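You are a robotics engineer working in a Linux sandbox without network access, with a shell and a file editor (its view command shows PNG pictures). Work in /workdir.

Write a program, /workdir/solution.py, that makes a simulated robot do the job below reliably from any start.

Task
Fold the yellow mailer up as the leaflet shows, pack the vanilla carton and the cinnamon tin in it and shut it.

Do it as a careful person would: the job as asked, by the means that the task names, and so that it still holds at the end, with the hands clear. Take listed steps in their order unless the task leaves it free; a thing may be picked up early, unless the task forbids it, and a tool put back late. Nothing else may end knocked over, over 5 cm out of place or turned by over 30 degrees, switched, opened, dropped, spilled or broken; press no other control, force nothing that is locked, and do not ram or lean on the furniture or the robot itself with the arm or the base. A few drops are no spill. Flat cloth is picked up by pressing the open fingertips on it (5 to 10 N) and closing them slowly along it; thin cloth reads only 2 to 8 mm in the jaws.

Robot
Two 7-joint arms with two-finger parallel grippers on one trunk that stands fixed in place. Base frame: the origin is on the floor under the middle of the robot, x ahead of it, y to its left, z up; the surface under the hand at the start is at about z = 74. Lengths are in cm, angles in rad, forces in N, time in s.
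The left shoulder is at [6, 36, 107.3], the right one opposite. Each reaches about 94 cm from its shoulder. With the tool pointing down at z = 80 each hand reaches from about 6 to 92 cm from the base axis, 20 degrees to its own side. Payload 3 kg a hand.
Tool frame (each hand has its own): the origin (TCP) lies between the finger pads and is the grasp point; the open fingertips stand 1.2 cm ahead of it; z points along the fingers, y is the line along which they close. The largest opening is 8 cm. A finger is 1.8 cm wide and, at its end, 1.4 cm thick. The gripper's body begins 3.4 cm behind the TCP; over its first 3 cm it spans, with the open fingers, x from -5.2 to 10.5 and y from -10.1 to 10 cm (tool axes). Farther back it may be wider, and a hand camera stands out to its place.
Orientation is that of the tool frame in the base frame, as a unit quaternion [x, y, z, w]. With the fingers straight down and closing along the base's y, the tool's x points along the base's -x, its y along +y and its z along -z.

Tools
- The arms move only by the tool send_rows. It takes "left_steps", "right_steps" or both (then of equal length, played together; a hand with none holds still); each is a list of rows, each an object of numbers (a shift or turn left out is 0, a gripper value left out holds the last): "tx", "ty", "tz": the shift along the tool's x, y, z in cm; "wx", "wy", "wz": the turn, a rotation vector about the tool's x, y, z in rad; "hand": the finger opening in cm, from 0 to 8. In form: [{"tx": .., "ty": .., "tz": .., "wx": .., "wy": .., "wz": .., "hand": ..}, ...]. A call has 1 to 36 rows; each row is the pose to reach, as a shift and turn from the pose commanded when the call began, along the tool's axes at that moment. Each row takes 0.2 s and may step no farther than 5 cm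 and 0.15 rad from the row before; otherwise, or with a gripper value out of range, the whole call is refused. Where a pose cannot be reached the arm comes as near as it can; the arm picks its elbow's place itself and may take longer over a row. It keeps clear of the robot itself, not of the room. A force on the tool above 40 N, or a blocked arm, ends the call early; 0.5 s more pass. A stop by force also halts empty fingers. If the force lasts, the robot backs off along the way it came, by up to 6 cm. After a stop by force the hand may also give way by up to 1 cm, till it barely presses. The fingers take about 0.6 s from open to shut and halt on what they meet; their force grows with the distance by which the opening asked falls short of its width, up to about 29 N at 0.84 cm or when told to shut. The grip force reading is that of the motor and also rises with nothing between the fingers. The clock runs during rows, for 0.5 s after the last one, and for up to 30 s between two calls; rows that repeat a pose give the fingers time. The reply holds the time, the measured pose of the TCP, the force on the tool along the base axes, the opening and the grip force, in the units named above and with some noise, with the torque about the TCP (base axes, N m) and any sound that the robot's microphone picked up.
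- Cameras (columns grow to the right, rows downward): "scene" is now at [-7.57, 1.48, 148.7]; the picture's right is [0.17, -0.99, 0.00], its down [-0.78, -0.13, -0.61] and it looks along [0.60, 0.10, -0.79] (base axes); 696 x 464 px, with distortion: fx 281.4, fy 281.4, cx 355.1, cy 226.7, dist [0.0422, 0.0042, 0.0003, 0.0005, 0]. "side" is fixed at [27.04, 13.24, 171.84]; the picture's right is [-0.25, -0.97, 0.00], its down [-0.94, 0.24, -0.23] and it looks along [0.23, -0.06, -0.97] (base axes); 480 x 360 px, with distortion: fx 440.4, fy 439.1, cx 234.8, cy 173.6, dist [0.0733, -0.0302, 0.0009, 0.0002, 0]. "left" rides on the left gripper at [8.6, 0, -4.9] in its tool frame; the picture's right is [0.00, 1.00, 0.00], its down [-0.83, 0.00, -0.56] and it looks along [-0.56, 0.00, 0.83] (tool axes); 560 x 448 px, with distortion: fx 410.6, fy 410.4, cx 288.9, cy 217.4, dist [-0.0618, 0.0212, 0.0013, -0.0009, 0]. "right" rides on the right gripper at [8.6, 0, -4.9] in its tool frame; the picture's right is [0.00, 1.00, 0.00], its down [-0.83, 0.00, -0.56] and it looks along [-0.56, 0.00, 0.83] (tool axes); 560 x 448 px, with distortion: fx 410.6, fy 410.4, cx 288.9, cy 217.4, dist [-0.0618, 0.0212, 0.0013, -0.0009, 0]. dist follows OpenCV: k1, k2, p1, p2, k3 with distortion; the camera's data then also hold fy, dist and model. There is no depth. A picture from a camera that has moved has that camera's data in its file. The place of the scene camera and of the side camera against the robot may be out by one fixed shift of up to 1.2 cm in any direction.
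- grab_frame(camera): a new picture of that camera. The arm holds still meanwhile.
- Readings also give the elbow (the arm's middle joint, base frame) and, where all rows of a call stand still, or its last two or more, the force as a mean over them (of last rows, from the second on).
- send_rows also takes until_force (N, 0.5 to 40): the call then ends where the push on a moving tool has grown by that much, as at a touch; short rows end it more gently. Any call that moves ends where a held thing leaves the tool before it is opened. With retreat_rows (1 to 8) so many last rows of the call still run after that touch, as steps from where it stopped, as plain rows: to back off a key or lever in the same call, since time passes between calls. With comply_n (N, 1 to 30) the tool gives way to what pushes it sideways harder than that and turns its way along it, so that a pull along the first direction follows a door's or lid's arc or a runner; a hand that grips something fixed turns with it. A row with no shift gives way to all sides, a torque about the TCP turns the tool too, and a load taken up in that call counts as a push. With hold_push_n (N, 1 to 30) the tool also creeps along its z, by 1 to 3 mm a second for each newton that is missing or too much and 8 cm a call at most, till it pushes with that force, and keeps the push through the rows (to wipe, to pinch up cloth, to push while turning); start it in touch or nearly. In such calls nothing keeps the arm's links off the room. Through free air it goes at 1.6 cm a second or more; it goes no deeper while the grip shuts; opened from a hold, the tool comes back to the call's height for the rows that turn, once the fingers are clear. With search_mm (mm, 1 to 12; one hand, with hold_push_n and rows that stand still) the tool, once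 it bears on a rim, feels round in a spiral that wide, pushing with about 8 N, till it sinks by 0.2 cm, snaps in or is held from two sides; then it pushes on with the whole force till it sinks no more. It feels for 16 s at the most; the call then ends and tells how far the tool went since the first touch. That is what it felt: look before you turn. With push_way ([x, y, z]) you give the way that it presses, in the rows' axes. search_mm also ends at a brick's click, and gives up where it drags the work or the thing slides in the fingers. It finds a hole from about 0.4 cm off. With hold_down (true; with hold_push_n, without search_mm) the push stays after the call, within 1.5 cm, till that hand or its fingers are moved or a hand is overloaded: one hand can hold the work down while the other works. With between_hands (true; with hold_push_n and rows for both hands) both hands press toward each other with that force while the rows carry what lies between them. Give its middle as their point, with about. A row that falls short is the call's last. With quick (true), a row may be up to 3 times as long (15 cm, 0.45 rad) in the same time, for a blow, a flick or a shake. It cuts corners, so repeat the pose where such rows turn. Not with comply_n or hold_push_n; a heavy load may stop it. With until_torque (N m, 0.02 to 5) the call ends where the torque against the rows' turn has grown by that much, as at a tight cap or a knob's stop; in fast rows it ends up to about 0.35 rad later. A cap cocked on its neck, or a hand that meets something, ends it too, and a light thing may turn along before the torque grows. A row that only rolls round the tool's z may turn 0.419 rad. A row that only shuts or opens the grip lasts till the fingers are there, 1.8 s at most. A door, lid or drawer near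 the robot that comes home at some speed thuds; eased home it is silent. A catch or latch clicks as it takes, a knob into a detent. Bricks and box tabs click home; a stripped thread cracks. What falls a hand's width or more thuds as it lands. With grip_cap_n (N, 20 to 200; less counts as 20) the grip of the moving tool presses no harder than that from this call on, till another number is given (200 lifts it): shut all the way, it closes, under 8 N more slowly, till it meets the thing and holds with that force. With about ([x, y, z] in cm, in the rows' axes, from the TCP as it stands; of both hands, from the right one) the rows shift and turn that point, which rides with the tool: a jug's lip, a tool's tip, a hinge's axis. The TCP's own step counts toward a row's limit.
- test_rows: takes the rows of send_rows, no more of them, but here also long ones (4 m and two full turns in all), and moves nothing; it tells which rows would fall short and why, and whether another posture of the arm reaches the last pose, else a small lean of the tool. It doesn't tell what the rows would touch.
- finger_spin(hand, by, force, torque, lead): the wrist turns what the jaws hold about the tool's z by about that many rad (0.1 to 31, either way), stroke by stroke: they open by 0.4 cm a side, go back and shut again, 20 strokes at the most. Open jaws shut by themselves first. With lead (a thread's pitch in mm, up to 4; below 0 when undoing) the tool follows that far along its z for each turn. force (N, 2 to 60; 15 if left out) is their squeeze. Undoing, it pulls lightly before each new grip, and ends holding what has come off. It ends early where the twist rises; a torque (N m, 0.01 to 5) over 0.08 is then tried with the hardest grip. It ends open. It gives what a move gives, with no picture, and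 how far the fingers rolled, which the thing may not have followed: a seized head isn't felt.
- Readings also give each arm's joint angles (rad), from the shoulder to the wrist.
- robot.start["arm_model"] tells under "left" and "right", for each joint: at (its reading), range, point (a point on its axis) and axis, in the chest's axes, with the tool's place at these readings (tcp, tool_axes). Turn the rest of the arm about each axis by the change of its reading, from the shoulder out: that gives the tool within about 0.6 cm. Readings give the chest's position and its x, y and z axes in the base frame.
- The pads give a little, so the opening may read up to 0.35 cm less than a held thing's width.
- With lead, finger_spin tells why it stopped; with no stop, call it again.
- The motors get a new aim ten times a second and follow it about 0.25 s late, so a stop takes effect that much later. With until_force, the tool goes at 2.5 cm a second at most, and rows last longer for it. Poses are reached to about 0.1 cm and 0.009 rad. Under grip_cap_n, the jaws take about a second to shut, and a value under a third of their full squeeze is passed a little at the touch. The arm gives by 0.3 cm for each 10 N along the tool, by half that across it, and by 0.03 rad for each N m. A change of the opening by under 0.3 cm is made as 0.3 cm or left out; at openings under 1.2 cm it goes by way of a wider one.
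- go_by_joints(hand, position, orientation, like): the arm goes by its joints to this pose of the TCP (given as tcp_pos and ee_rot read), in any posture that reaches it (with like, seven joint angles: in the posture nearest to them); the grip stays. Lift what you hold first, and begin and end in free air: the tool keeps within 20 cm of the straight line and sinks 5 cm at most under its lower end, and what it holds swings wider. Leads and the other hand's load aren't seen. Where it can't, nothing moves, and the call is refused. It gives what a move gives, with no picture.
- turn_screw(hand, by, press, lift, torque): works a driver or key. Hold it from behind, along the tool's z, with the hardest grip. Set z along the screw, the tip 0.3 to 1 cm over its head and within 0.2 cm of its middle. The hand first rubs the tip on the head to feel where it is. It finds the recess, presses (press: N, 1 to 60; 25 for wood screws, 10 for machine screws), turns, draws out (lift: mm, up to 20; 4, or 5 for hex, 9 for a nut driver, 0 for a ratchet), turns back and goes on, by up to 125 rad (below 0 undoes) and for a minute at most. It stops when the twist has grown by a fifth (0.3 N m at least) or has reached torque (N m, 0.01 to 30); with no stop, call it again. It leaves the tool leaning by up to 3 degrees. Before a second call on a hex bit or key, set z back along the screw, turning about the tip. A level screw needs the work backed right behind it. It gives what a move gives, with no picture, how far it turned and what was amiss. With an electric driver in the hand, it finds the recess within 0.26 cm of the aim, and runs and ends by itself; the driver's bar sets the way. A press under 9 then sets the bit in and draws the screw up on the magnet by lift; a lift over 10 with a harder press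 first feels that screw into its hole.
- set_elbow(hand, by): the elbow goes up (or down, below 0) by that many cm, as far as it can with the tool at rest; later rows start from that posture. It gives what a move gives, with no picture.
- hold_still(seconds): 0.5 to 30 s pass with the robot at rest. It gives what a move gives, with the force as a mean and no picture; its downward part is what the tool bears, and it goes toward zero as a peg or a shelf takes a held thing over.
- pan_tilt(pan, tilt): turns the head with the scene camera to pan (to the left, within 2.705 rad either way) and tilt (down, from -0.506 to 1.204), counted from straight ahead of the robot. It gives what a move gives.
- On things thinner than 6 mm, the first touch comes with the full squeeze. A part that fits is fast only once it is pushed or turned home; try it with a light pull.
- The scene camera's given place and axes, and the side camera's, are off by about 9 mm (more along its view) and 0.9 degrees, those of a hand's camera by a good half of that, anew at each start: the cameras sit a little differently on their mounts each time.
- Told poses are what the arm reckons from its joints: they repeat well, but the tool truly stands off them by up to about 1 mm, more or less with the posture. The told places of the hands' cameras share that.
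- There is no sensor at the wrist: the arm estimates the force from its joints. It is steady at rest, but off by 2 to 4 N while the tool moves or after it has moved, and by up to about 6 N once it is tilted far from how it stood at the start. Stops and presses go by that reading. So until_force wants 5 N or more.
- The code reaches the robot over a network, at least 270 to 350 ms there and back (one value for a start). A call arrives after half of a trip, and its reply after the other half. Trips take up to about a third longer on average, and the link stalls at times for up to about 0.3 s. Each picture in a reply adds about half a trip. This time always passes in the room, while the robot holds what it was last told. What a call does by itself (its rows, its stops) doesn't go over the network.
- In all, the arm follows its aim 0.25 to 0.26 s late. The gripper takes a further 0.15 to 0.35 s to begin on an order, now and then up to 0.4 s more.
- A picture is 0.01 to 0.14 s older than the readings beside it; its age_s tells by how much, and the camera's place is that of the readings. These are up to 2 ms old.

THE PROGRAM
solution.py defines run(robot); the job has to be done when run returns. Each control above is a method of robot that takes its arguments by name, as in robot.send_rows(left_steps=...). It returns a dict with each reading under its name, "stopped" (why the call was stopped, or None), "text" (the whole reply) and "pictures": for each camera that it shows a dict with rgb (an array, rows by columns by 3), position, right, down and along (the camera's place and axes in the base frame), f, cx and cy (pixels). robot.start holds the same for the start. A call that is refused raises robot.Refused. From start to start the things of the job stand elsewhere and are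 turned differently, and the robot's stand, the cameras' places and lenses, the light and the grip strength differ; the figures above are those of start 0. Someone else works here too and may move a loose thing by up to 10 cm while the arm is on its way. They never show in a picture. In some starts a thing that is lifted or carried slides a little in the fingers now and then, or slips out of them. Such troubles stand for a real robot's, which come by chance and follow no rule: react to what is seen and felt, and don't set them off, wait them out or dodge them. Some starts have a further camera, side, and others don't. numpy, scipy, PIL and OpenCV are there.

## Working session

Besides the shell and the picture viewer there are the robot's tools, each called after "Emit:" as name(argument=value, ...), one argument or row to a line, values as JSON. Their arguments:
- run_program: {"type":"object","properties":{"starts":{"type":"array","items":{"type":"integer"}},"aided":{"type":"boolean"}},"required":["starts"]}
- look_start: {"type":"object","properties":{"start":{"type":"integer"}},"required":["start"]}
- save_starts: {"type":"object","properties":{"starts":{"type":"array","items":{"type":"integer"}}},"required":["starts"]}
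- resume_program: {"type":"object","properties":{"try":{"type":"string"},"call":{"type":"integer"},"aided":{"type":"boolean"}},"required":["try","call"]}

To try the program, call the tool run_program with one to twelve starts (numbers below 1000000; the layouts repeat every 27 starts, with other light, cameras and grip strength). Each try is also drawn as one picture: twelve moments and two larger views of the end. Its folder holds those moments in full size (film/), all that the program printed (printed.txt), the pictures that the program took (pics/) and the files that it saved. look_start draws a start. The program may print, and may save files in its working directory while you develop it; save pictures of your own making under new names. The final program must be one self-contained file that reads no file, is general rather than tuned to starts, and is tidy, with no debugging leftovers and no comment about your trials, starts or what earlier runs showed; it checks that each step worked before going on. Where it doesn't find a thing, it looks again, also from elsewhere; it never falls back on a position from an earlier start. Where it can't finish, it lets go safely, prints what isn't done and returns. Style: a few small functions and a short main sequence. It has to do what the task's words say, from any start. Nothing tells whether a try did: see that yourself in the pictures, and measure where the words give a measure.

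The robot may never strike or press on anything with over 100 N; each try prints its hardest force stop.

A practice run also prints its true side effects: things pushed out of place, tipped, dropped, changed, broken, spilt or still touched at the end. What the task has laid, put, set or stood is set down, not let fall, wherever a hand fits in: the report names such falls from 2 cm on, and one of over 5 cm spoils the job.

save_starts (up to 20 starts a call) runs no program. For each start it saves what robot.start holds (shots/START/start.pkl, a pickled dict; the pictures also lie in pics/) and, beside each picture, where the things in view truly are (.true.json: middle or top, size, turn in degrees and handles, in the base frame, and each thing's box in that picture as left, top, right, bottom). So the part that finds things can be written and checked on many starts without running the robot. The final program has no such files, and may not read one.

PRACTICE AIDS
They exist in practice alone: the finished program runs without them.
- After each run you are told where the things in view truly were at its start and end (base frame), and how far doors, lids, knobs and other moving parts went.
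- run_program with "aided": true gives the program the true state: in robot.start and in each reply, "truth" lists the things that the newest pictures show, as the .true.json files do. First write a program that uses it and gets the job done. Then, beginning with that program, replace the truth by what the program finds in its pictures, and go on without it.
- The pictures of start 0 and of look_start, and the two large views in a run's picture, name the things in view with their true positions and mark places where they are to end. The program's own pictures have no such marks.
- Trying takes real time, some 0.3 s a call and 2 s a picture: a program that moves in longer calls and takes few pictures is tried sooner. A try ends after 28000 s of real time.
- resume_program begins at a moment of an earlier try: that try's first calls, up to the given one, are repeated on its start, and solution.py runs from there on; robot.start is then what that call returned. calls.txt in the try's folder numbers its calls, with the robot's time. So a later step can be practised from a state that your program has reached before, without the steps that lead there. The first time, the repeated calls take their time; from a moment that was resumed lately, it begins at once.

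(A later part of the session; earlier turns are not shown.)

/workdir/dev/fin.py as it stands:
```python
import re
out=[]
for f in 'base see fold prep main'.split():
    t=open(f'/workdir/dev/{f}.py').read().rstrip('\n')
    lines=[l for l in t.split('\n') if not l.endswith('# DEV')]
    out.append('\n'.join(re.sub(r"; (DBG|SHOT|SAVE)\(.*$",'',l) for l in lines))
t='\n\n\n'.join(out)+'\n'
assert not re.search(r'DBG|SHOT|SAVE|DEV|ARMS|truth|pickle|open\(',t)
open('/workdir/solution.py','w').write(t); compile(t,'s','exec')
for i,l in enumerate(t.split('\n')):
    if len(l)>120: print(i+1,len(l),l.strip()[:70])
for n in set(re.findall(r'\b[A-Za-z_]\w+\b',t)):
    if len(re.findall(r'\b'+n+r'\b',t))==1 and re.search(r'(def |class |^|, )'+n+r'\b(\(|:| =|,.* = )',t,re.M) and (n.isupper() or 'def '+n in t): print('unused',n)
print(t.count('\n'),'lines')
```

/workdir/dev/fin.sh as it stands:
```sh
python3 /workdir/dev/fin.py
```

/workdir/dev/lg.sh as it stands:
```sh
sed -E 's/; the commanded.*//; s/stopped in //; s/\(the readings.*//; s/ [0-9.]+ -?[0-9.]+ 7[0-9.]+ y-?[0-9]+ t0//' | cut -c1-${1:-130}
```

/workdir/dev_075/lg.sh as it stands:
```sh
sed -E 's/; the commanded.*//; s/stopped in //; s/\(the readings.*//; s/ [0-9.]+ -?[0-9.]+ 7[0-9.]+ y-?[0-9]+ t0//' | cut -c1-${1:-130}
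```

Emit:
resume_program(
  try="058_start86",
  call=281,
  aided=true,
)

```text
start 86: the program ran to its end; ended at 850 s after 124 calls; force stops 0; side effects: none; picture: runs/077_start86/film.png
truly, at the start (base frame, cm): yellow mailer middle [59.1, 6.5, 74.1], turned -97.0 degrees; vanilla carton middle [61.3, 35.0, 74.8], turned 34.0 degrees; yellow mailer inside top [59.5, 6.5, 74.3], turned -97.0 degrees; cinnamon tin middle [63.1, -29.1, 74.8], turned -57.0 degrees; yellow mailer left inner wall middle [61.2, 24.7, 74.1], turned to 0.0 degrees (shut 90.0, open 0.0); yellow mailer left wall top middle [60.8, 21.5, 74.1], turned to 0.0 degrees (shut 90.0, open 0.0); yellow mailer right inner wall middle [56.9, -11.7, 74.1], turned to 0.0 degrees (shut 90.0, open 0.0); yellow mailer left outer wall middle [60.4, 18.2, 74.1], turned to -0.0 degrees (shut 90.0, open 0.0); yellow mailer right wall top middle [57.3, -8.5, 74.1], turned to 0.0 degrees (shut 90.0, open 0.0); yellow mailer left front ear middle [52.2, 18.3, 74.1], turned to -0.0 degrees (shut 90.0, open 0.0); yellow mailer right outer wall middle [57.7, -5.2, 74.1], turned to -0.0 degrees (shut 90.0, open 0.0); shredding drum middle [62.5, -39.5, 79.5], turned -90.0 degrees; yellow mailer right back ear middle [66.0, -5.2, 74.1], turned to 0.0 degrees (shut 90.0, open 0.0); yellow mailer left back ear middle [68.5, 16.4, 74.1], turned to 0.0 degrees (shut 90.0, open 0.0); yellow mailer right front ear middle [49.6, -3.3, 74.1], turned to -0.0 degrees (shut 90.0, open 0.0); grater housing middle [72.5, -39.0, 79.0], turned -90.0 degrees
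truly, at the end (base frame, cm): vanilla carton middle [76.9, 25.0, 74.8], turned 0.0 degrees; cinnamon tin middle [76.6, -23.0, 74.8], turned -179.0 degrees; grater housing middle [72.5, -39.0, 79.0], turned -90.0 degrees; shredding drum middle [62.5, -39.5, 79.5], turned -90.0 degrees; hinge pin middle [65.7, 56.5, 74.8], turned -90.0 degrees; heat dial middle [75.5, 53.5, 74.8], turned -90.0 degrees; yellow mailer right wall top middle [55.2, -4.0, 80.0], turned to 92.7 degrees (shut 90.0, open 0.0); yellow mailer right outer wall middle [55.2, -4.3, 77.1], turned to 89.5 degrees (shut 90.0, open 0.0); yellow mailer left wall top middle [53.5, 13.0, 80.1], turned to 84.1 degrees (shut 90.0, open 0.0); yellow mailer right inner wall middle [55.1, -3.6, 77.1], turned to 86.6 degrees (shut 90.0, open 0.0); yellow mailer right lid wing middle [55.1, -2.9, 77.7], turned to 96.5 degrees (shut 90.0, open 0.0); yellow dish middle [52.0, -39.0, 76.1], turned -90.0 degrees; yellow mailer left outer wall middle [53.5, 13.3, 77.1], turned to 89.6 degrees (shut 90.0, open 0.0); yellow mailer left inner wall middle [53.5, 12.6, 77.2], turned to 95.2 degrees (shut 90.0, open 0.0); yellow mailer left lid wing middle [53.7, 11.7, 77.7], turned to 101.9 degrees (shut 90.0, open 0.0); drip tray middle [66.7, 66.0, 75.0], turned -90.0 degrees
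truly, parts that move: yellow mailer left inner wall turns from 90 (shut) to 0 (open) degrees: 0 at the start, 0 to 95.2 on the way, 95.2 at the end; yellow mailer left wall top turns from 90 (shut) to 0 (open) degrees: 0 at the start, 0 to 84.1 on the way, 84.1 at the end; yellow mailer right inner wall turns from 90 (shut) to 0 (open) degrees: 0 at the start, 0 to 91.8 on the way, 86.6 at the end; yellow mailer left outer wall turns from 90 (shut) to 0 (open) degrees: -0 at the start, -0 to 89.6 on the way, 89.6 at the end; yellow mailer right wall top turns from 90 (shut) to 0 (open) degrees: 0 at the start, 0 to 93.9 on the way, 92.7 at the end; yellow mailer left front ear turns from 90 (shut) to 0 (open) degrees: -0 at the start, -0 to -0 on the way, -0 at the end; yellow mailer right outer wall turns from 90 (shut) to 0 (open) degrees: -0 at the start, -0 to 90.4 on the way, 89.5 at the end; yellow mailer right back ear turns from 90 (shut) to 0 (open) degrees: 0 at the start, 0 to 0 on the way, 0 at the end
```

```bash
cd /workdir; sh dev/lg.sh < runs/077_start86/log.txt
```

```text
591 up err -0.10 -0.04 yaw 0.0 bw=89.5 fw=90.4 l=4 liw=95 low=90 lwt=84 riw=92 row=90 rwt=88 L -1,1,1 3.04 R -1,0,2 8.0 
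   lid [0.82 0.  ] [-0.   0.1  0. ] 0.59591126
view 0.93 [54.85  4.55 74.  ] -84.6 False
602 v err -0.06 -0.15 yaw -0.4  L 0,0,-1 3.04 R 0,0,0 8.0 
   lid [0.73 0.  ] [-0.1 -0.4  0. ] 0.4370374
view 0.54 [54.38  4.54 74.  ] -85.7 False
611 v err -0.04 0.33 yaw 0.7  L 0,0,-2 8.0 R 1,1,2 8.0 
   lid [0.77 0.  ] [-0.  -0.3  0. ] 0.46981177
view 0.65 [54.43  4.48 74.  ] -85.4 False
621 v err -0.10 0.28 yaw 0.4  L 0,1,0 8.0 R 1,1,2 8.0 
   lid [0.82 0.05] [-0.1  0.1  0. ] 0.59959054
view 0.93 [54.88  4.57 74.  ] -84.5 False
621 v err -0.05 -0.17 yaw -0.5  L 0,1,0 8.0 R 1,1,2 8.0 
636 taken err -0.10 -0.04 yaw 0.0  L 0,-1,1 8.0 R -2,0,0 0.29 
655 wing3 l=0 llw=172 L -1,2,0 0.72 R 0,-2,1 0.29 
674 tuck2 bw=88.4 fw=89.8 l=13 llw=102 tf=95 L 1,0,6 6.05 R -2,1,1 0.29 
690 up err -0.10 -0.04 yaw 0.0 bw=89.6 l=5 tf=49 L -1,0,-1 4.02 R -2,0,0 7.97 
   box [0.12 0.04] 1.0 share 0.89 False False
698 found err 0.01 -0.00 yaw -1.0  L 0,0,-2 4.02 R 0,-1,2 7.97 
711 taken err -0.10 -0.09 yaw 0.0  L 1,1,2 0.29 R 1,1,1 7.97 
725 wing3 l=0 rlw=172 tf=41 L 0,3,1 0.29 R -1,-6,0 0.64 
743 up err -0.00 -0.05 yaw 0.0 rlw=97 L 1,0,0 8.0 R 0,0,1 3.23 
   box [0.05 0.06] 0.9 share 0.89 False False
750 found err 0.04 0.01 yaw -0.9  L -1,1,0 8.0 R -1,2,0 3.23 
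761 press rwt=90 L -1,0,-1 8.0 R -2,-4,19 6.05 
771 shut1 bw=90.6 l=18 riw=87 rwt=94 tf=111 L -1,2,6 4.24 R -2,-3,17 6.05 
778 shut4 bw=91.2 l=65 L -4,2,4 4.98 R -2,-3,16 6.05 
789 shut6 l=91 rwt=93 tf=88 L 1,1,5 7.54 R -1,-5,0 6.05 
797 end  L 0,1,1 7.5 R 0,0,1 6.05 
   lid [1. 1.] [ 0.  -0.4  0. ] 0.90718085
   lid [1. 1.] [ 0.  -0.4  0. ] 0.90839297
view 0.92 [54.36  4.47 74.  ] -83.3 True
797 v err -0.03 -0.06 yaw -0.7  L 0,1,1 7.5 R 0,0,1 6.05 
   lid [0.82 1.  ] [-0.1 -0.8  0. ] 0.8945553
view 0.73 [53.93  4.5  74.  ] -84.6 True
808 v err 0.04 0.36 yaw 0.6  L 0,0,-1 8.0 R 0,0,0 6.05 
   lid [0.5 1. ] [-0.  -0.8  0. ] 0.9203338
view 0.74 [54.02  4.47 74.  ] -84.1 True
818 v   L 2,0,1 8.0 R -1,0,0 8.0 
   lid [1. 1.] [ 0.  -0.4  0. ] 0.9085492
view 0.91 [54.36  4.44 74.  ] -83.8 True
818 v   L 2,0,1 8.0 R -1,0,0 8.0 
   item cinnamon tin 0.79 0.45 0.046 [ 76.64 -23.01  74.  ] 90.0
   pick cinnamon tin -90.0 0.0 4.14
[np.True_, np.False_] 18.8
833 lifted   L 0,2,0 8.0 R 0,-1,2 4.14  [cinnamo 76.5 -23.1 81.9 y-179 t0]
849 clear   L 0,2,1 8.0 R 1,0,0 8.0  [cinnamo]
```

```bash
cd /workdir; sh dev/fin.sh; cp solution.py dev/final_v1.py; sed -n '/^def stand_clear/,$p' solution.py
```

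```text
unused run
1269 lines
def stand_clear(arms):
    """Sets down whatever is held, opens both hands and lifts them off the work."""
    for side in NAME:
        if arms.read(side, "gripper_force") > 5 and arms.read(side, "gripper_width") > 0.15:
            arms.shift(side, (0, 0, TABLE_Z + GRIP_HEIGHT + TIP - arms.aim[side][0][2]), step=0.4, until_force=8)
        arms.grip(side, 8, grip_cap_n=200)
        p, r = arms.aim[side]
        if p[2] < TABLE_Z + 21:
            arms.move({side: [(p - 6 * r[:, 2] + (0, 0, up), r, None) for up in (0, 12)]}, step=1, until_force=15)


def run(robot):
    arms, eyes = Arms(robot), Eyes(robot)
    left_to_do = ["fold the mailer", "pack the vanilla carton", "pack the cinnamon tin", "shut the mailer"]
    try:
        arms.rest(LEFT, RIGHT)
        table = survey(arms, eyes)
        box = place = fold(arms, eyes, table)
        left_to_do.pop(0)
        for item in (CARTON, TIN):
            box = pack(arms, eyes, table, box, item)
            left_to_do.pop(0)
        shut(arms, eyes, box, place)
        print("Done: the mailer is folded, packed and shut.")
    except (GiveUp, robot.Refused) as reason:
        print(f"Not done: {', '.join(left_to_do)} ({reason}).")
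        with suppress(GiveUp, robot.Refused):
            stand_clear(arms)
```

Emit:
run_program(
  starts=[136,139,140,142,143,146,148,150,151,153,156,157],
)

```text
start 136: the program ran to its end; ended at 732 s after 295 calls; force stops 0; side effects: none; picture: runs/078_start136/film.png
truly, at the start (base frame, cm): yellow mailer middle [51.3, -7.3, 74.1], turned -63.0 degrees; vanilla carton middle [53.3, 16.3, 74.8], turned -77.0 degrees; yellow mailer inside top [51.7, -7.1, 74.3], turned -63.0 degrees; cinnamon tin middle [65.3, -36.1, 74.8], turned -43.0 degrees; yellow mailer right front ear middle [48.9, -20.7, 74.1], turned to -0.0 degrees (shut 90.0, open 0.0); yellow mailer right inner wall middle [59.6, -23.7, 74.1], turned to 0.0 degrees (shut 90.0, open 0.0); yellow mailer right wall top middle [58.1, -20.8, 74.1], turned to 0.0 degrees (shut 90.0, open 0.0); yellow mailer right outer wall middle [56.7, -17.8, 74.1], turned to -0.0 degrees (shut 90.0, open 0.0); yellow mailer left back ear middle [53.8, 6.1, 74.1], turned to 0.0 degrees (shut 90.0, open 0.0); yellow mailer left lid wing middle [61.7, 9.0, 74.1], turned to 0.0 degrees (shut 90.0, open 0.0); yellow mailer front wall middle [43.9, -11.1, 74.1], turned to 0.0 degrees (shut 90.0, open 0.0); yellow mailer left inner wall middle [43.1, 9.0, 74.1], turned to 0.0 degrees (shut 90.0, open 0.0); yellow mailer left wall top middle [44.5, 6.2, 74.1], turned to 0.0 degrees (shut 90.0, open 0.0); yellow mailer right back ear middle [63.6, -13.3, 74.1], turned to 0.0 degrees (shut 90.0, open 0.0); yellow mailer left outer wall middle [46.0, 3.2, 74.1], turned to -0.0 degrees (shut 90.0, open 0.0); shredding drum middle [52.5, -59.5, 79.5], turned -90.0 degrees
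truly, at the end (base frame, cm): yellow mailer middle [49.9, -2.1, 74.1], turned -90.0 degrees; vanilla carton middle [50.1, 1.0, 75.1], turned 2.0 degrees; yellow mailer inside top [50.3, -2.1, 74.3], turned -90.0 degrees; cinnamon tin middle [50.1, -5.3, 75.1], turned 2.0 degrees; hinge pin middle [55.7, 36.5, 74.8], turned -90.0 degrees; drip tray middle [56.7, 46.0, 75.0], turned -90.0 degrees; heat dial middle [65.5, 33.5, 74.8], turned -90.0 degrees; overflow ring middle [72.0, 43.5, 74.5], turned -90.0 degrees; grater housing middle [62.5, -59.0, 79.0], turned -90.0 degrees; shredding drum middle [52.5, -59.5, 79.5], turned -90.0 degrees; yellow dish middle [42.0, -59.0, 76.1], turned -90.0 degrees; yellow mailer right wall top middle [50.0, -10.6, 80.0], turned to 93.8 degrees (shut 90.0, open 0.0); yellow mailer right back ear middle [52.9, -10.6, 76.9], turned to 89.5 degrees (shut 90.0, open 0.0); yellow mailer right outer wall middle [50.0, -11.0, 77.1], turned to 89.5 degrees (shut 90.0, open 0.0); yellow mailer right inner wall middle [50.0, -10.2, 77.1], turned to 85.5 degrees (shut 90.0, open 0.0); yellow mailer right lid wing middle [50.0, -9.4, 77.7], turned to 101.5 degrees (shut 90.0, open 0.0)
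truly, parts that move: yellow mailer right front ear turns from 90 (shut) to 0 (open) degrees: -0 at the start, -0 to 164.7 on the way, 89.5 at the end; yellow mailer right inner wall turns from 90 (shut) to 0 (open) degrees: 0 at the start, 0 to 110.5 on the way, 85.5 at the end; yellow mailer right wall top turns from 90 (shut) to 0 (open) degrees: 0 at the start, 0 to 99 on the way, 93.8 at the end; yellow mailer right outer wall turns from 90 (shut) to 0 (open) degrees: -0 at the start, -2.4 to 90.4 on the way, 89.5 at the end; yellow mailer left back ear turns from 90 (shut) to 0 (open) degrees: 0 at the start, -0.5 to 157.8 on the way, 89.5 at the end; yellow mailer left lid wing turns from 90 (shut) to 0 (open) degrees: 0 at the start, 0 to 172 on the way, 95.2 at the end; yellow mailer front wall turns from 90 (shut) to 0 (open) degrees: 0 at the start, -13.1 to 91.4 on the way, 89.3 at the end; yellow mailer left inner wall turns from 90 (shut) to 0 (open) degrees: 0 at the start, 0 to 109.5 on the way, 87.6 at the end
Done: the mailer is folded, packed and shut.

start 139: the program ran to its end; ended at 755 s after 296 calls; force stops 0; side effects: none; picture: runs/078_start139/film.png
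truly, at the start (base frame, cm): yellow mailer middle [46.6, -12.7, 74.1], turned -140.0 degrees; vanilla carton middle [41.4, 9.7, 74.8], turned -146.0 degrees; yellow mailer inside top [46.9, -13.0, 74.3], turned -140.0 degrees; cinnamon tin middle [44.8, -48.4, 74.8], turned 31.0 degrees; shredding drum middle [52.5, -59.5, 79.5], turned -90.0 degrees; grater housing middle [62.5, -59.0, 79.0], turned -90.0 degrees; yellow mailer right lid wing middle [49.7, -31.7, 74.1], turned to 0.0 degrees (shut 90.0, open 0.0); yellow mailer tuck flap middle [62.2, -31.4, 74.1], turned to -0.0 degrees (shut 90.0, open 0.0); yellow mailer lid middle [57.2, -25.4, 74.1], turned to -0.0 degrees (shut 90.0, open 0.0); yellow dish middle [42.0, -59.0, 76.1], turned -90.0 degrees; yellow mailer right back ear middle [43.5, -25.9, 74.1], turned to 0.0 degrees (shut 90.0, open 0.0); yellow mailer left wall top middle [58.2, -3.0, 74.1], turned to 0.0 degrees (shut 90.0, open 0.0); yellow mailer left front ear middle [49.7, 0.6, 74.1], turned to -0.0 degrees (shut 90.0, open 0.0); yellow mailer left outer wall middle [55.7, -5.1, 74.1], turned to -0.0 degrees (shut 90.0, open 0.0); yellow mailer left inner wall middle [60.7, -0.9, 74.1], turned to 0.0 degrees (shut 90.0, open 0.0); yellow mailer back wall middle [52.0, -19.1, 74.1], turned to -0.0 degrees (shut 90.0, open 0.0)
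truly, at the end (base frame, cm): yellow mailer middle [49.7, -1.9, 74.1], turned -89.0 degrees; vanilla carton middle [50.3, 0.9, 75.1], turned -180.0 degrees; yellow mailer inside top [50.1, -1.9, 74.3], turned -89.0 degrees; hinge pin middle [55.7, 36.5, 74.8], turned -90.0 degrees; drip tray middle [56.7, 46.0, 75.0], turned -90.0 degrees; heat dial middle [65.5, 33.5, 74.8], turned -90.0 degrees; overflow ring middle [72.0, 43.5, 74.5], turned -90.0 degrees; grater housing middle [62.5, -59.0, 79.0], turned -90.0 degrees; shredding drum middle [52.5, -59.5, 79.5], turned -90.0 degrees; yellow dish middle [42.0, -59.0, 76.1], turned -90.0 degrees; yellow mailer right wall top middle [49.8, -10.5, 80.0], turned to 93.8 degrees (shut 90.0, open 0.0); yellow mailer right back ear middle [52.8, -10.4, 76.9], turned to 89.5 degrees (shut 90.0, open 0.0); yellow mailer right outer wall middle [49.8, -10.8, 77.1], turned to 89.6 degrees (shut 90.0, open 0.0); yellow mailer right inner wall middle [49.8, -10.1, 77.1], turned to 85.5 degrees (shut 90.0, open 0.0); yellow mailer right lid wing middle [49.9, -9.2, 77.7], turned to 101.5 degrees (shut 90.0, open 0.0); yellow mailer right front ear middle [46.7, -10.5, 77.0], turned to 89.5 degrees (shut 90.0, open 0.0)
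truly, parts that move: yellow mailer right lid wing turns from 90 (shut) to 0 (open) degrees: 0 at the start, -1.3 to 172 on the way, 101.5 at the end; yellow mailer tuck flap turns from 90 (shut) to 0 (open) degrees: -0 at the start, -0 to 115.3 on the way, 88.1 at the end; yellow mailer lid turns from 90 (shut) to 0 (open) degrees: -0 at the start, -1.4 to 91.5 on the way, 91.5 at the end; yellow mailer right back ear turns from 90 (shut) to 0 (open) degrees: 0 at the start, 0 to 151.4 on the way, 89.5 at the end; yellow mailer left wall top turns from 90 (shut) to 0 (open) degrees: 0 at the start, 0 to 99.3 on the way, 91.6 at the end; yellow mailer left front ear turns from 90 (shut) to 0 (open) degrees: -0 at the start, -0.9 to 165 on the way, 89.5 at the end; yellow mailer left outer wall turns from 90 (shut) to 0 (open) degrees: -0 at the start, -2.2 to 90.4 on the way, 89.5 at the end; yellow mailer left inner wall turns from 90 (shut) to 0 (open) degrees: 0 at the start, 0 to 110.3 on the way, 87.7 at the end
Done: the mailer is folded, packed and shut.

start 140: the program ran to its end; ended at 885 s after 379 calls; force stops 0; side effects: none; picture: runs/078_start140/film.png
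truly, at the start (base frame, cm): yellow mailer middle [59.1, 6.5, 74.1], turned -97.0 degrees; vanilla carton middle [61.3, 35.0, 74.8], turned 34.0 degrees; yellow mailer inside top [59.5, 6.5, 74.3], turned -97.0 degrees; cinnamon tin middle [63.1, -29.1, 74.8], turned -57.0 degrees; yellow mailer left front ear middle [52.2, 18.3, 74.1], turned to -0.0 degrees (shut 90.0, open 0.0); yellow mailer left inner wall middle [61.2, 24.7, 74.1], turned to 0.0 degrees (shut 90.0, open 0.0); yellow mailer left wall top middle [60.8, 21.5, 74.1], turned to 0.0 degrees (shut 90.0, open 0.0); yellow mailer right inner wall middle [56.9, -11.7, 74.1], turned to 0.0 degrees (shut 90.0, open 0.0); yellow mailer left outer wall middle [60.4, 18.2, 74.1], turned to -0.0 degrees (shut 90.0, open 0.0); yellow mailer right wall top middle [57.3, -8.5, 74.1], turned to 0.0 degrees (shut 90.0, open 0.0); yellow mailer right outer wall middle [57.7, -5.2, 74.1], turned to -0.0 degrees (shut 90.0, open 0.0); yellow mailer right back ear middle [66.0, -5.2, 74.1], turned to 0.0 degrees (shut 90.0, open 0.0); shredding drum middle [62.5, -39.5, 79.5], turned -90.0 degrees; yellow mailer right front ear middle [49.6, -3.3, 74.1], turned to -0.0 degrees (shut 90.0, open 0.0); yellow mailer front wall middle [50.8, 7.5, 74.1], turned to 0.0 degrees (shut 90.0, open 0.0); yellow mailer right lid wing middle [74.4, -5.2, 74.1], turned to 0.0 degrees (shut 90.0, open 0.0)
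truly, at the end (base frame, cm): yellow mailer middle [54.4, 4.5, 74.1], turned -84.0 degrees; vanilla carton middle [54.9, 7.6, 75.1], turned 7.0 degrees; yellow mailer inside top [54.8, 4.5, 74.3], turned -84.0 degrees; shredding drum middle [62.5, -39.5, 79.5], turned -90.0 degrees; grater housing middle [72.5, -39.0, 79.0], turned -90.0 degrees; yellow dish middle [52.0, -39.0, 76.1], turned -90.0 degrees; grater column middle [53.5, -51.0, 77.7], turned -90.0 degrees; hinge pin middle [65.7, 56.5, 74.8], turned -90.0 degrees; cheddar chunk middle [53.5, -60.0, 76.1], turned -90.0 degrees; grater base middle [68.5, -58.0, 76.0], turned -90.0 degrees; heat dial middle [75.5, 53.5, 74.8], turned -90.0 degrees; yellow mailer left wall top middle [53.5, 12.9, 80.1], turned to 88.7 degrees (shut 90.0, open 0.0); yellow mailer left back ear middle [56.4, 13.2, 76.9], turned to 89.5 degrees (shut 90.0, open 0.0); yellow mailer left outer wall middle [53.4, 13.2, 77.1], turned to 89.5 degrees (shut 90.0, open 0.0); yellow mailer left inner wall middle [53.5, 12.5, 77.2], turned to 90.6 degrees (shut 90.0, open 0.0); yellow mailer left lid wing middle [53.7, 11.9, 77.7], turned to 94.9 degrees (shut 90.0, open 0.0)
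truly, parts that move: yellow mailer left front ear turns from 90 (shut) to 0 (open) degrees: -0 at the start, -1.5 to 163.6 on the way, 89.5 at the end; yellow mailer left inner wall turns from 90 (shut) to 0 (open) degrees: 0 at the start, 0 to 108.5 on the way, 90.6 at the end; yellow mailer left wall top turns from 90 (shut) to 0 (open) degrees: 0 at the start, 0 to 99.4 on the way, 88.7 at the end; yellow mailer right inner wall turns from 90 (shut) to 0 (open) degrees: 0 at the start, 0 to 109.9 on the way, 85.5 at the end; yellow mailer left outer wall turns from 90 (shut) to 0 (open) degrees: -0 at the start, -2.6 to 90.4 on the way, 89.5 at the end; yellow mailer right wall top turns from 90 (shut) to 0 (open) degrees: 0 at the start, 0 to 99.1 on the way, 93.8 at the end; yellow mailer right outer wall turns from 90 (shut) to 0 (open) degrees: -0 at the start, -2.4 to 90.4 on the way, 89.6 at the end; yellow mailer right back ear turns from 90 (shut) to 0 (open) degrees: 0 at the start, 0 to 148.7 on the way, 89.5 at the end
Done: the mailer is folded, packed and shut.

start 142: the program ran to its end; ended at 727 s after 291 calls; force stops 0; side effects: none; picture: runs/078_start142/film.png
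truly, at the start (base frame, cm): yellow mailer middle [57.0, 0.5, 74.1], turned -120.0 degrees; vanilla carton middle [76.5, 17.2, 74.8], turned -74.0 degrees; yellow mailer inside top [57.3, 0.3, 74.3], turned -120.0 degrees; cinnamon tin middle [74.8, -32.4, 74.8], turned -144.0 degrees; feed chute middle [48.5, -74.0, 77.0], turned -90.0 degrees; cheddar chunk middle [48.5, -65.0, 76.1], turned -90.0 degrees; grater column middle [48.5, -56.0, 77.7], turned -90.0 degrees; yellow mailer left front ear middle [55.2, 14.0, 74.1], turned to -0.0 degrees (shut 90.0, open 0.0); yellow mailer left inner wall middle [66.0, 16.4, 74.1], turned to 0.0 degrees (shut 90.0, open 0.0); yellow mailer left wall top middle [64.4, 13.6, 74.1], turned to 0.0 degrees (shut 90.0, open 0.0); yellow mailer left outer wall middle [62.8, 10.7, 74.1], turned to -0.0 degrees (shut 90.0, open 0.0); grater base middle [63.5, -63.0, 76.0], turned -90.0 degrees; yellow mailer front wall middle [49.7, 4.6, 74.1], turned to 0.0 degrees (shut 90.0, open 0.0); yellow mailer left back ear middle [69.5, 5.9, 74.1], turned to 0.0 degrees (shut 90.0, open 0.0); shredding drum middle [57.5, -44.5, 79.5], turned -90.0 degrees; yellow dish middle [47.0, -44.0, 76.1], turned -90.0 degrees
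truly, at the end (base frame, cm): yellow mailer middle [49.9, -0.5, 74.1], turned -88.0 degrees; vanilla carton middle [50.7, 2.6, 75.1], turned 2.0 degrees; yellow mailer inside top [50.3, -0.5, 74.3], turned -88.0 degrees; cinnamon tin middle [50.5, -3.8, 75.1], turned -178.0 degrees; shredding drum middle [57.5, -44.5, 79.5], turned -90.0 degrees; grater housing middle [67.5, -44.0, 79.0], turned -90.0 degrees; hinge pin middle [60.7, 51.5, 74.8], turned -90.0 degrees; yellow dish middle [47.0, -44.0, 76.1], turned -90.0 degrees; heat dial middle [70.5, 48.5, 74.8], turned -90.0 degrees; grater column middle [48.5, -56.0, 77.7], turned -90.0 degrees; drip tray middle [61.7, 61.0, 75.0], turned -90.0 degrees; grater base middle [63.5, -63.0, 76.0], turned -90.0 degrees; overflow ring middle [77.0, 58.5, 74.5], turned -90.0 degrees; cheddar chunk middle [48.5, -65.0, 76.1], turned -90.0 degrees; yellow mailer right wall top middle [50.1, -9.1, 80.0], turned to 93.7 degrees (shut 90.0, open 0.0); yellow mailer right back ear middle [53.1, -9.0, 76.9], turned to 89.5 degrees (shut 90.0, open 0.0)
truly, parts that move: yellow mailer left front ear turns from 90 (shut) to 0 (open) degrees: -0 at the start, -1.5 to 165 on the way, 89.5 at the end; yellow mailer left inner wall turns from 90 (shut) to 0 (open) degrees: 0 at the start, 0 to 108.3 on the way, 87.7 at the end; yellow mailer left wall top turns from 90 (shut) to 0 (open) degrees: 0 at the start, 0 to 99.2 on the way, 91.6 at the end; yellow mailer left outer wall turns from 90 (shut) to 0 (open) degrees: -0 at the start, -2.3 to 90.4 on the way, 89.5 at the end; yellow mailer front wall turns from 90 (shut) to 0 (open) degrees: 0 at the start, -12.5 to 91.1 on the way, 89.3 at the end; yellow mailer left back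 ear turns from 90 (shut) to 0 (open) degrees: 0 at the start, -0.5 to 156.7 on the way, 89.5 at the end; yellow mailer right lid wing turns from 90 (shut) to 0 (open) degrees: 0 at the start, 0 to 172 on the way, 101.7 at the end; yellow mailer right front ear turns from 90 (shut) to 0 (open) degrees: -0 at the start, -0 to 163.9 on the way, 89.5 at the end
Done: the mailer is folded, packed and shut.

start 143: the program ran to its end; ended at 707 s after 295 calls; force stops 0; side effects: none; picture: runs/078_start143/film.png
truly, at the start (base frame, cm): yellow mailer middle [53.9, -17.3, 74.1], turned -69.0 degrees; vanilla carton middle [64.0, 15.4, 74.8], turned -6.0 degrees; yellow mailer inside top [54.2, -17.2, 74.3], turned -69.0 degrees; cinnamon tin middle [45.6, -46.7, 74.8], turned -76.0 degrees; shredding drum middle [57.5, -59.5, 79.5], turned -90.0 degrees; yellow mailer left inner wall middle [47.2, -0.2, 74.1], turned to 0.0 degrees (shut 90.0, open 0.0); yellow mailer right inner wall middle [60.5, -34.4, 74.1], turned to 0.0 degrees (shut 90.0, open 0.0); yellow mailer left back ear middle [57.6, -4.2, 74.1], turned to 0.0 degrees (shut 90.0, open 0.0); yellow mailer left wall top middle [48.4, -3.2, 74.1], turned to 0.0 degrees (shut 90.0, open 0.0); yellow mailer right front ear middle [50.1, -30.4, 74.1], turned to -0.0 degrees (shut 90.0, open 0.0); yellow mailer right wall top middle [59.3, -31.4, 74.1], turned to 0.0 degrees (shut 90.0, open 0.0); yellow dish middle [47.0, -59.0, 76.1], turned -90.0 degrees; yellow mailer left lid wing middle [65.8, -2.1, 74.1], turned to 0.0 degrees (shut 90.0, open 0.0); grater housing middle [67.5, -59.0, 79.0], turned -90.0 degrees; yellow mailer left outer wall middle [49.6, -6.3, 74.1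], turned to -0.0 degrees (shut 90.0, open 0.0); yellow mailer right outer wall middle [58.1, -28.3, 74.1], turned to -0.0 degrees (shut 90.0, open 0.0)
truly, at the end (base frame, cm): yellow mailer middle [49.8, -1.7, 74.1], turned -90.0 degrees; vanilla carton middle [50.4, 1.1, 75.1], turned 0.0 degrees; yellow mailer inside top [50.2, -1.7, 74.3], turned -90.0 degrees; cinnamon tin middle [50.1, -5.2, 75.1], turned 0.0 degrees; hinge pin middle [60.7, 36.5, 74.8], turned -90.0 degrees; drip tray middle [61.7, 46.0, 75.0], turned -90.0 degrees; heat dial middle [70.5, 33.5, 74.8], turned -90.0 degrees; shredding drum middle [57.5, -59.5, 79.5], turned -90.0 degrees; grater housing middle [67.5, -59.0, 79.0], turned -90.0 degrees; overflow ring middle [77.0, 43.5, 74.5], turned -90.0 degrees; yellow dish middle [47.0, -59.0, 76.1], turned -90.0 degrees; yellow mailer right wall top middle [49.8, -10.3, 80.0], turned to 93.7 degrees (shut 90.0, open 0.0); yellow mailer right back ear middle [52.8, -10.2, 76.9], turned to 89.5 degrees (shut 90.0, open 0.0); yellow mailer right outer wall middle [49.8, -10.6, 77.1], turned to 89.5 degrees (shut 90.0, open 0.0); yellow mailer right inner wall middle [49.8, -9.9, 77.1], turned to 85.6 degrees (shut 90.0, open 0.0); yellow mailer right lid wing middle [49.9, -9.3, 77.7], turned to 94.4 degrees (shut 90.0, open 0.0)
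truly, parts that move: yellow mailer left inner wall turns from 90 (shut) to 0 (open) degrees: 0 at the start, 0 to 109.6 on the way, 87.5 at the end; yellow mailer right inner wall turns from 90 (shut) to 0 (open) degrees: 0 at the start, 0 to 109.3 on the way, 85.6 at the end; yellow mailer left back ear turns from 90 (shut) to 0 (open) degrees: 0 at the start, -0.4 to 157.6 on the way, 89.5 at the end; yellow mailer left wall top turns from 90 (shut) to 0 (open) degrees: 0 at the start, 0 to 99.4 on the way, 91.8 at the end; yellow mailer right front ear turns from 90 (shut) to 0 (open) degrees: -0 at the start, -0 to 160.3 on the way, 89.5 at the end; yellow mailer right wall top turns from 90 (shut) to 0 (open) degrees: 0 at the start, 0 to 98.8 on the way, 93.7 at the end; yellow mailer left lid wing turns from 90 (shut) to 0 (open) degrees: 0 at the start, 0 to 172 on the way, 95.9 at the end; yellow mailer left outer wall turns from 90 (shut) to 0 (open) degrees: -0 at the start, -2.8 to 90.5 on the way, 89.5 at the end
Done: the mailer is folded, packed and shut.

start 146: the program ran to its end; ended at 763 s after 306 calls; force stops 0; side effects: none; picture: runs/078_start146/film.png
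truly, at the start (base frame, cm): yellow mailer middle [59.2, -2.3, 74.1], turned 111.0 degrees; vanilla carton middle [58.9, 25.7, 74.8], turned 122.0 degrees; yellow mailer inside top [58.8, -2.4, 74.3], turned 111.0 degrees; cinnamon tin middle [66.8, -27.8, 74.8], turned 32.0 degrees; yellow mailer left lid wing middle [47.2, -17.4, 74.1], turned to 0.0 degrees (shut 90.0, open 0.0); yellow mailer left back ear middle [55.4, -15.4, 74.1], turned to 0.0 degrees (shut 90.0, open 0.0); shredding drum middle [52.5, -49.5, 79.5], turned -90.0 degrees; yellow mailer left inner wall middle [65.7, -19.4, 74.1], turned to 0.0 degrees (shut 90.0, open 0.0); yellow mailer left wall top middle [64.5, -16.4, 74.1], turned to 0.0 degrees (shut 90.0, open 0.0); yellow mailer lid middle [43.7, -8.1, 74.1], turned to -0.0 degrees (shut 90.0, open 0.0); yellow mailer left outer wall middle [63.4, -13.3, 74.1], turned to -0.0 degrees (shut 90.0, open 0.0); yellow mailer tuck flap middle [36.4, -10.9, 74.1], turned to -0.0 degrees (shut 90.0, open 0.0); yellow mailer back wall middle [51.4, -5.2, 74.1], turned to -0.0 degrees (shut 90.0, open 0.0); yellow dish middle [42.0, -49.0, 76.1], turned -90.0 degrees; grater housing middle [62.5, -49.0, 79.0], turned -90.0 degrees; yellow mailer right inner wall middle [52.8, 14.8, 74.1], turned to 0.0 degrees (shut 90.0, open 0.0)
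truly, at the end (base frame, cm): yellow mailer middle [49.5, -2.0, 74.1], turned -90.0 degrees; vanilla carton middle [50.2, 1.1, 75.1], turned -180.0 degrees; yellow mailer inside top [49.9, -2.0, 74.3], turned -90.0 degrees; cinnamon tin middle [49.8, -5.1, 75.1], turned 2.0 degrees; grater housing middle [62.5, -49.0, 79.0], turned -90.0 degrees; shredding drum middle [52.5, -49.5, 79.5], turned -90.0 degrees; heat dial middle [65.5, 43.5, 74.8], turned -90.0 degrees; hinge pin middle [55.7, 46.5, 74.8], turned -90.0 degrees; drip tray middle [56.7, 56.0, 75.0], turned -90.0 degrees; overflow ring middle [72.0, 53.5, 74.5], turned -90.0 degrees; yellow dish middle [42.0, -49.0, 76.1], turned -90.0 degrees; grater column middle [43.5, -61.0, 77.7], turned -90.0 degrees; yellow mailer right wall top middle [49.5, -10.5, 80.0], turned to 93.7 degrees (shut 90.0, open 0.0); grater base middle [58.5, -68.0, 76.0], turned -90.0 degrees; yellow mailer right back ear middle [52.5, -10.5, 76.9], turned to 89.5 degrees (shut 90.0, open 0.0); yellow mailer right outer wall middle [49.5, -10.9, 77.1], turned to 89.6 degrees (shut 90.0, open 0.0)
truly, parts that move: yellow mailer left lid wing turns from 90 (shut) to 0 (open) degrees: 0 at the start, 0 to 172 on the way, 101.6 at the end; yellow mailer left back ear turns from 90 (shut) to 0 (open) degrees: 0 at the start, -0.2 to 155.1 on the way, 89.5 at the end; yellow mailer left inner wall turns from 90 (shut) to 0 (open) degrees: 0 at the start, 0 to 109.2 on the way, 87.3 at the end; yellow mailer left wall top turns from 90 (shut) to 0 (open) degrees: 0 at the start, 0 to 99.2 on the way, 92 at the end; yellow mailer lid turns from 90 (shut) to 0 (open) degrees: -0 at the start, -1.1 to 91.5 on the way, 91.5 at the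 end; yellow mailer left outer wall turns from 90 (shut) to 0 (open) degrees: -0 at the start, -2.9 to 90.4 on the way, 89.5 at the end; yellow mailer tuck flap turns from 90 (shut) to 0 (open) degrees: -0 at the start, -0 to 113.5 on the way, 88 at the end; yellow mailer back wall turns from 90 (shut) to 0 (open) degrees: -0 at the start, -0 to 138 on the way, 91 at the end
Done: the mailer is folded, packed and shut.

start 148: the program ran to its end; ended at 789 s after 322 calls; force stops 0; side effects: none; picture: runs/078_start148/film.png
truly, at the start (base frame, cm): yellow mailer middle [60.3, 8.0, 74.1], turned 134.0 degrees; vanilla carton middle [76.7, 20.5, 74.8], turned -155.0 degrees; yellow mailer inside top [60.0, 7.7, 74.3], turned 134.0 degrees; cinnamon tin middle [68.3, -32.4, 74.8], turned -90.0 degrees; yellow mailer left lid wing middle [55.3, -10.6, 74.1], turned to 0.0 degrees (shut 90.0, open 0.0); yellow mailer tuck flap middle [42.9, -9.0, 74.1], turned to -0.0 degrees (shut 90.0, open 0.0); yellow mailer lid middle [48.5, -3.5, 74.1], turned to -0.0 degrees (shut 90.0, open 0.0); yellow mailer left back ear middle [62.0, -5.5, 74.1], turned to 0.0 degrees (shut 90.0, open 0.0); yellow mailer back wall middle [54.3, 2.2, 74.1], turned to -0.0 degrees (shut 90.0, open 0.0); yellow mailer right inner wall middle [47.5, 21.1, 74.1], turned to 0.0 degrees (shut 90.0, open 0.0); yellow mailer right wall top middle [49.8, 18.8, 74.1], turned to 0.0 degrees (shut 90.0, open 0.0); yellow mailer right front ear middle [58.6, 21.5, 74.1], turned to -0.0 degrees (shut 90.0, open 0.0); yellow mailer left outer wall middle [68.6, -0.4, 74.1], turned to -0.0 degrees (shut 90.0, open 0.0); yellow mailer right lid wing middle [41.6, 3.5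, 74.1], turned to 0.0 degrees (shut 90.0, open 0.0); yellow mailer left wall top middle [70.9, -2.8, 74.1], turned to 0.0 degrees (shut 90.0, open 0.0); yellow mailer right outer wall middle [52.1, 16.5, 74.1], turned to -0.0 degrees (shut 90.0, open 0.0)
truly, at the end (base frame, cm): yellow mailer middle [54.5, -2.0, 74.1], turned -89.0 degrees; vanilla carton middle [54.5, 1.0, 75.1], turned -179.0 degrees; yellow mailer inside top [54.9, -2.0, 74.3], turned -89.0 degrees; cinnamon tin middle [54.8, -5.3, 75.1], turned -178.0 degrees; shredding drum middle [62.5, -49.5, 79.5], turned -90.0 degrees; hinge pin middle [65.7, 46.5, 74.8], turned -90.0 degrees; grater housing middle [72.5, -49.0, 79.0], turned -90.0 degrees; yellow dish middle [52.0, -49.0, 76.1], turned -90.0 degrees; heat dial middle [75.5, 43.5, 74.8], turned -90.0 degrees; drip tray middle [66.7, 56.0, 75.0], turned -90.0 degrees; grater column middle [53.5, -61.0, 77.7], turned -90.0 degrees; overflow ring middle [82.0, 53.5, 74.5], turned -90.0 degrees; yellow mailer right wall top middle [54.5, -10.5, 80.0], turned to 93.8 degrees (shut 90.0, open 0.0); yellow mailer right outer wall middle [54.6, -10.8, 77.1], turned to 89.5 degrees (shut 90.0, open 0.0); yellow mailer right back ear middle [57.5, -10.4, 76.9], turned to 89.5 degrees (shut 90.0, open 0.0); yellow mailer right inner wall middle [54.5, -10.1, 77.1], turned to 85.5 degrees (shut 90.0, open 0.0)
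truly, parts that move: yellow mailer left lid wing turns from 90 (shut) to 0 (open) degrees: 0 at the start, 0 to 172 on the way, 95.1 at the end; yellow mailer tuck flap turns from 90 (shut) to 0 (open) degrees: -0 at the start, -0 to 115.2 on the way, 88.1 at the end; yellow mailer lid turns from 90 (shut) to 0 (open) degrees: -0 at the start, -1.4 to 91.5 on the way, 91.4 at the end; yellow mailer left back ear turns from 90 (shut) to 0 (open) degrees: 0 at the start, -0.2 to 158.8 on the way, 89.5 at the end; yellow mailer back wall turns from 90 (shut) to 0 (open) degrees: -0 at the start, -0 to 137.8 on the way, 91.1 at the end; yellow mailer right inner wall turns from 90 (shut) to 0 (open) degrees: 0 at the start, 0 to 109.9 on the way, 85.5 at the end; yellow mailer right wall top turns from 90 (shut) to 0 (open) degrees: 0 at the start, 0 to 99 on the way, 93.8 at the end; yellow mailer right front ear turns from 90 (shut) to 0 (open) degrees: -0 at the start, -0 to 163.2 on the way, 89.5 at the end
Done: the mailer is folded, packed and shut.

start 150: the program ran to its end; ended at 771 s after 310 calls; force stops 0; side effects: none; picture: runs/078_start150/film.png
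truly, at the start (base frame, cm): yellow mailer middle [57.5, -4.8, 74.1], turned -16.0 degrees; vanilla carton middle [44.7, 21.8, 74.8], turned -180.0 degrees; yellow mailer inside top [57.6, -4.4, 74.3], turned -16.0 degrees; cinnamon tin middle [63.3, -25.4, 74.8], turned -137.0 degrees; yellow mailer right front ear middle [65.7, -15.6, 74.1], turned to -0.0 degrees (shut 90.0, open 0.0); yellow mailer front wall middle [55.2, -12.8, 74.1], turned to 0.0 degrees (shut 90.0, open 0.0); shredding drum middle [52.5, -54.5, 79.5], turned -90.0 degrees; grater housing middle [62.5, -54.0, 79.0], turned -90.0 degrees; yellow mailer tuck flap middle [64.1, 18.7, 74.1], turned to -0.0 degrees (shut 90.0, open 0.0); yellow mailer left lid wing middle [52.5, 13.9, 74.1], turned to 0.0 degrees (shut 90.0, open 0.0); yellow mailer left front ear middle [44.8, -9.8, 74.1], turned to -0.0 degrees (shut 90.0, open 0.0); yellow mailer lid middle [62.0, 11.1, 74.1], turned to -0.0 degrees (shut 90.0, open 0.0); yellow mailer right outer wall middle [68.8, -8.0, 74.1], turned to -0.0 degrees (shut 90.0, open 0.0); yellow mailer right wall top middle [72.0, -8.9, 74.1], turned to 0.0 degrees (shut 90.0, open 0.0); yellow mailer right inner wall middle [75.1, -9.8, 74.1], turned to 0.0 degrees (shut 90.0, open 0.0); yellow dish middle [42.0, -54.0, 76.1], turned -90.0 degrees
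truly, at the end (base frame, cm): yellow mailer middle [49.8, -2.0, 74.1], turned -90.0 degrees; vanilla carton middle [50.2, 1.1, 75.1], turned -179.0 degrees; yellow mailer inside top [50.2, -2.0, 74.3], turned -90.0 degrees; cinnamon tin middle [49.9, -5.3, 75.1], turned -179.0 degrees; heat dial middle [65.5, 38.5, 74.8], turned -90.0 degrees; hinge pin middle [55.7, 41.5, 74.8], turned -90.0 degrees; grater housing middle [62.5, -54.0, 79.0], turned -90.0 degrees; shredding drum middle [52.5, -54.5, 79.5], turned -90.0 degrees; drip tray middle [56.7, 51.0, 75.0], turned -90.0 degrees; overflow ring middle [72.0, 48.5, 74.5], turned -90.0 degrees; yellow dish middle [42.0, -54.0, 76.1], turned -90.0 degrees; yellow mailer right wall top middle [49.9, -10.5, 80.0], turned to 93.7 degrees (shut 90.0, open 0.0); grater column middle [43.5, -66.0, 77.7], turned -90.0 degrees; yellow mailer right back ear middle [52.8, -10.5, 76.9], turned to 89.5 degrees (shut 90.0, open 0.0); yellow mailer right outer wall middle [49.9, -10.8, 77.1], turned to 89.6 degrees (shut 90.0, open 0.0); yellow mailer right inner wall middle [49.9, -10.1, 77.1], turned to 85.6 degrees (shut 90.0, open 0.0)
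truly, parts that move: yellow mailer right front ear turns from 90 (shut) to 0 (open) degrees: -0 at the start, -0 to 163.3 on the way, 89.5 at the end; yellow mailer front wall turns from 90 (shut) to 0 (open) degrees: 0 at the start, -12.2 to 91.3 on the way, 89.2 at the end; yellow mailer tuck flap turns from 90 (shut) to 0 (open) degrees: -0 at the start, -0 to 112.8 on the way, 88.2 at the end; yellow mailer left lid wing turns from 90 (shut) to 0 (open) degrees: 0 at the start, 0 to 172 on the way, 101.6 at the end; yellow mailer left front ear turns from 90 (shut) to 0 (open) degrees: -0 at the start, -1 to 164.8 on the way, 89.5 at the end; yellow mailer lid turns from 90 (shut) to 0 (open) degrees: -0 at the start, -1 to 91.3 on the way, 91.3 at the end; yellow mailer right outer wall turns from 90 (shut) to 0 (open) degrees: -0 at the start, -2.9 to 90.4 on the way, 89.6 at the end; yellow mailer right wall top turns from 90 (shut) to 0 (open) degrees: 0 at the start, 0 to 98.4 on the way, 93.7 at the end
Done: the mailer is folded, packed and shut.

start 151: the program ran to its end; ended at 749 s after 308 calls; force stops 0; side effects: none; picture: runs/078_start151/film.png
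truly, at the start (base frame, cm): yellow mailer middle [50.0, -2.5, 74.1], turned 23.0 degrees; vanilla carton middle [64.5, 25.5, 74.8], turned 53.0 degrees; yellow mailer inside top [49.8, -2.1, 74.3], turned 23.0 degrees; cinnamon tin middle [60.5, -23.5, 74.8], turned -45.0 degrees; yellow mailer left front ear middle [43.2, -14.3, 74.1], turned to -0.0 degrees (shut 90.0, open 0.0); yellow mailer front wall middle [53.2, -10.1, 74.1], turned to 0.0 degrees (shut 90.0, open 0.0); yellow mailer right lid wing middle [52.5, 16.7, 74.1], turned to 0.0 degrees (shut 90.0, open 0.0); yellow mailer left outer wall middle [39.1, -7.1, 74.1], turned to -0.0 degrees (shut 90.0, open 0.0); yellow mailer right back ear middle [56.7, 9.4, 74.1], turned to 0.0 degrees (shut 90.0, open 0.0); yellow mailer left wall top middle [36.1, -8.4, 74.1], turned to -0.0 degrees (shut 90.0, open 0.0); yellow mailer left inner wall middle [33.1, -9.6, 74.1], turned to -0.0 degrees (shut 90.0, open 0.0); yellow mailer lid middle [43.5, 12.8, 74.1], turned to -0.0 degrees (shut 90.0, open 0.0); yellow mailer tuck flap middle [40.4, 19.9, 74.1], turned to -0.0 degrees (shut 90.0, open 0.0); yellow mailer right front ear middle [63.2, -5.8, 74.1], turned to -0.0 degrees (shut 90.0, open 0.0); yellow mailer back wall middle [46.7, 5.2, 74.1], turned to -0.0 degrees (shut 90.0, open 0.0); yellow mailer right wall top middle [63.8, 3.5, 74.1], turned to 0.0 degrees (shut 90.0, open 0.0)
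truly, at the end (base frame, cm): yellow mailer middle [49.8, -2.1, 74.1], turned -90.0 degrees; vanilla carton middle [50.2, 1.1, 75.1], turned 0.0 degrees; yellow mailer inside top [50.2, -2.1, 74.3], turned -90.0 degrees; grater housing middle [62.5, -49.0, 79.0], turned -90.0 degrees; shredding drum middle [52.5, -49.5, 79.5], turned -90.0 degrees; heat dial middle [65.5, 43.5, 74.8], turned -90.0 degrees; hinge pin middle [55.7, 46.5, 74.8], turned -90.0 degrees; drip tray middle [56.7, 56.0, 75.0], turned -90.0 degrees; overflow ring middle [72.0, 53.5, 74.5], turned -90.0 degrees; yellow dish middle [42.0, -49.0, 76.1], turned -90.0 degrees; grater column middle [43.5, -61.0, 77.7], turned -90.0 degrees; yellow mailer right wall top middle [49.9, -10.6, 80.0], turned to 93.7 degrees (shut 90.0, open 0.0); grater base middle [58.5, -68.0, 76.0], turned -90.0 degrees; yellow mailer right back ear middle [52.8, -10.6, 76.9], turned to 89.5 degrees (shut 90.0, open 0.0); yellow mailer right outer wall middle [49.9, -10.9, 77.1], turned to 89.5 degrees (shut 90.0, open 0.0); yellow mailer right inner wall middle [49.9, -10.2, 77.1], turned to 85.6 degrees (shut 90.0, open 0.0)
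truly, parts that move: yellow mailer left front ear turns from 90 (shut) to 0 (open) degrees: -0 at the start, -0.1 to 164.5 on the way, 89.5 at the end; yellow mailer front wall turns from 90 (shut) to 0 (open) degrees: 0 at the start, -13.3 to 91.2 on the way, 89.2 at the end; yellow mailer right lid wing turns from 90 (shut) to 0 (open) degrees: 0 at the start, 0 to 172 on the way, 96 at the end; yellow mailer left outer wall turns from 90 (shut) to 0 (open) degrees: -0 at the start, -2.5 to 90.4 on the way, 89.5 at the end; yellow mailer right back ear turns from 90 (shut) to 0 (open) degrees: 0 at the start, 0 to 151.4 on the way, 89.5 at the end; yellow mailer left wall top turns from 90 (shut) to 0 (open) degrees: -0 at the start, -0 to 99.4 on the way, 91.7 at the end; yellow mailer left inner wall turns from 90 (shut) to 0 (open) degrees: -0 at the start, -0 to 108.1 on the way, 87.6 at the end; yellow mailer lid turns from 90 (shut) to 0 (open) degrees: -0 at the start, -1.4 to 91.5 on the way, 91.4 at the end
Done: the mailer is folded, packed and shut.

start 153: the program ran to its end; ended at 705 s after 291 calls; force stops 0; side effects: none; picture: runs/078_start153/film.png
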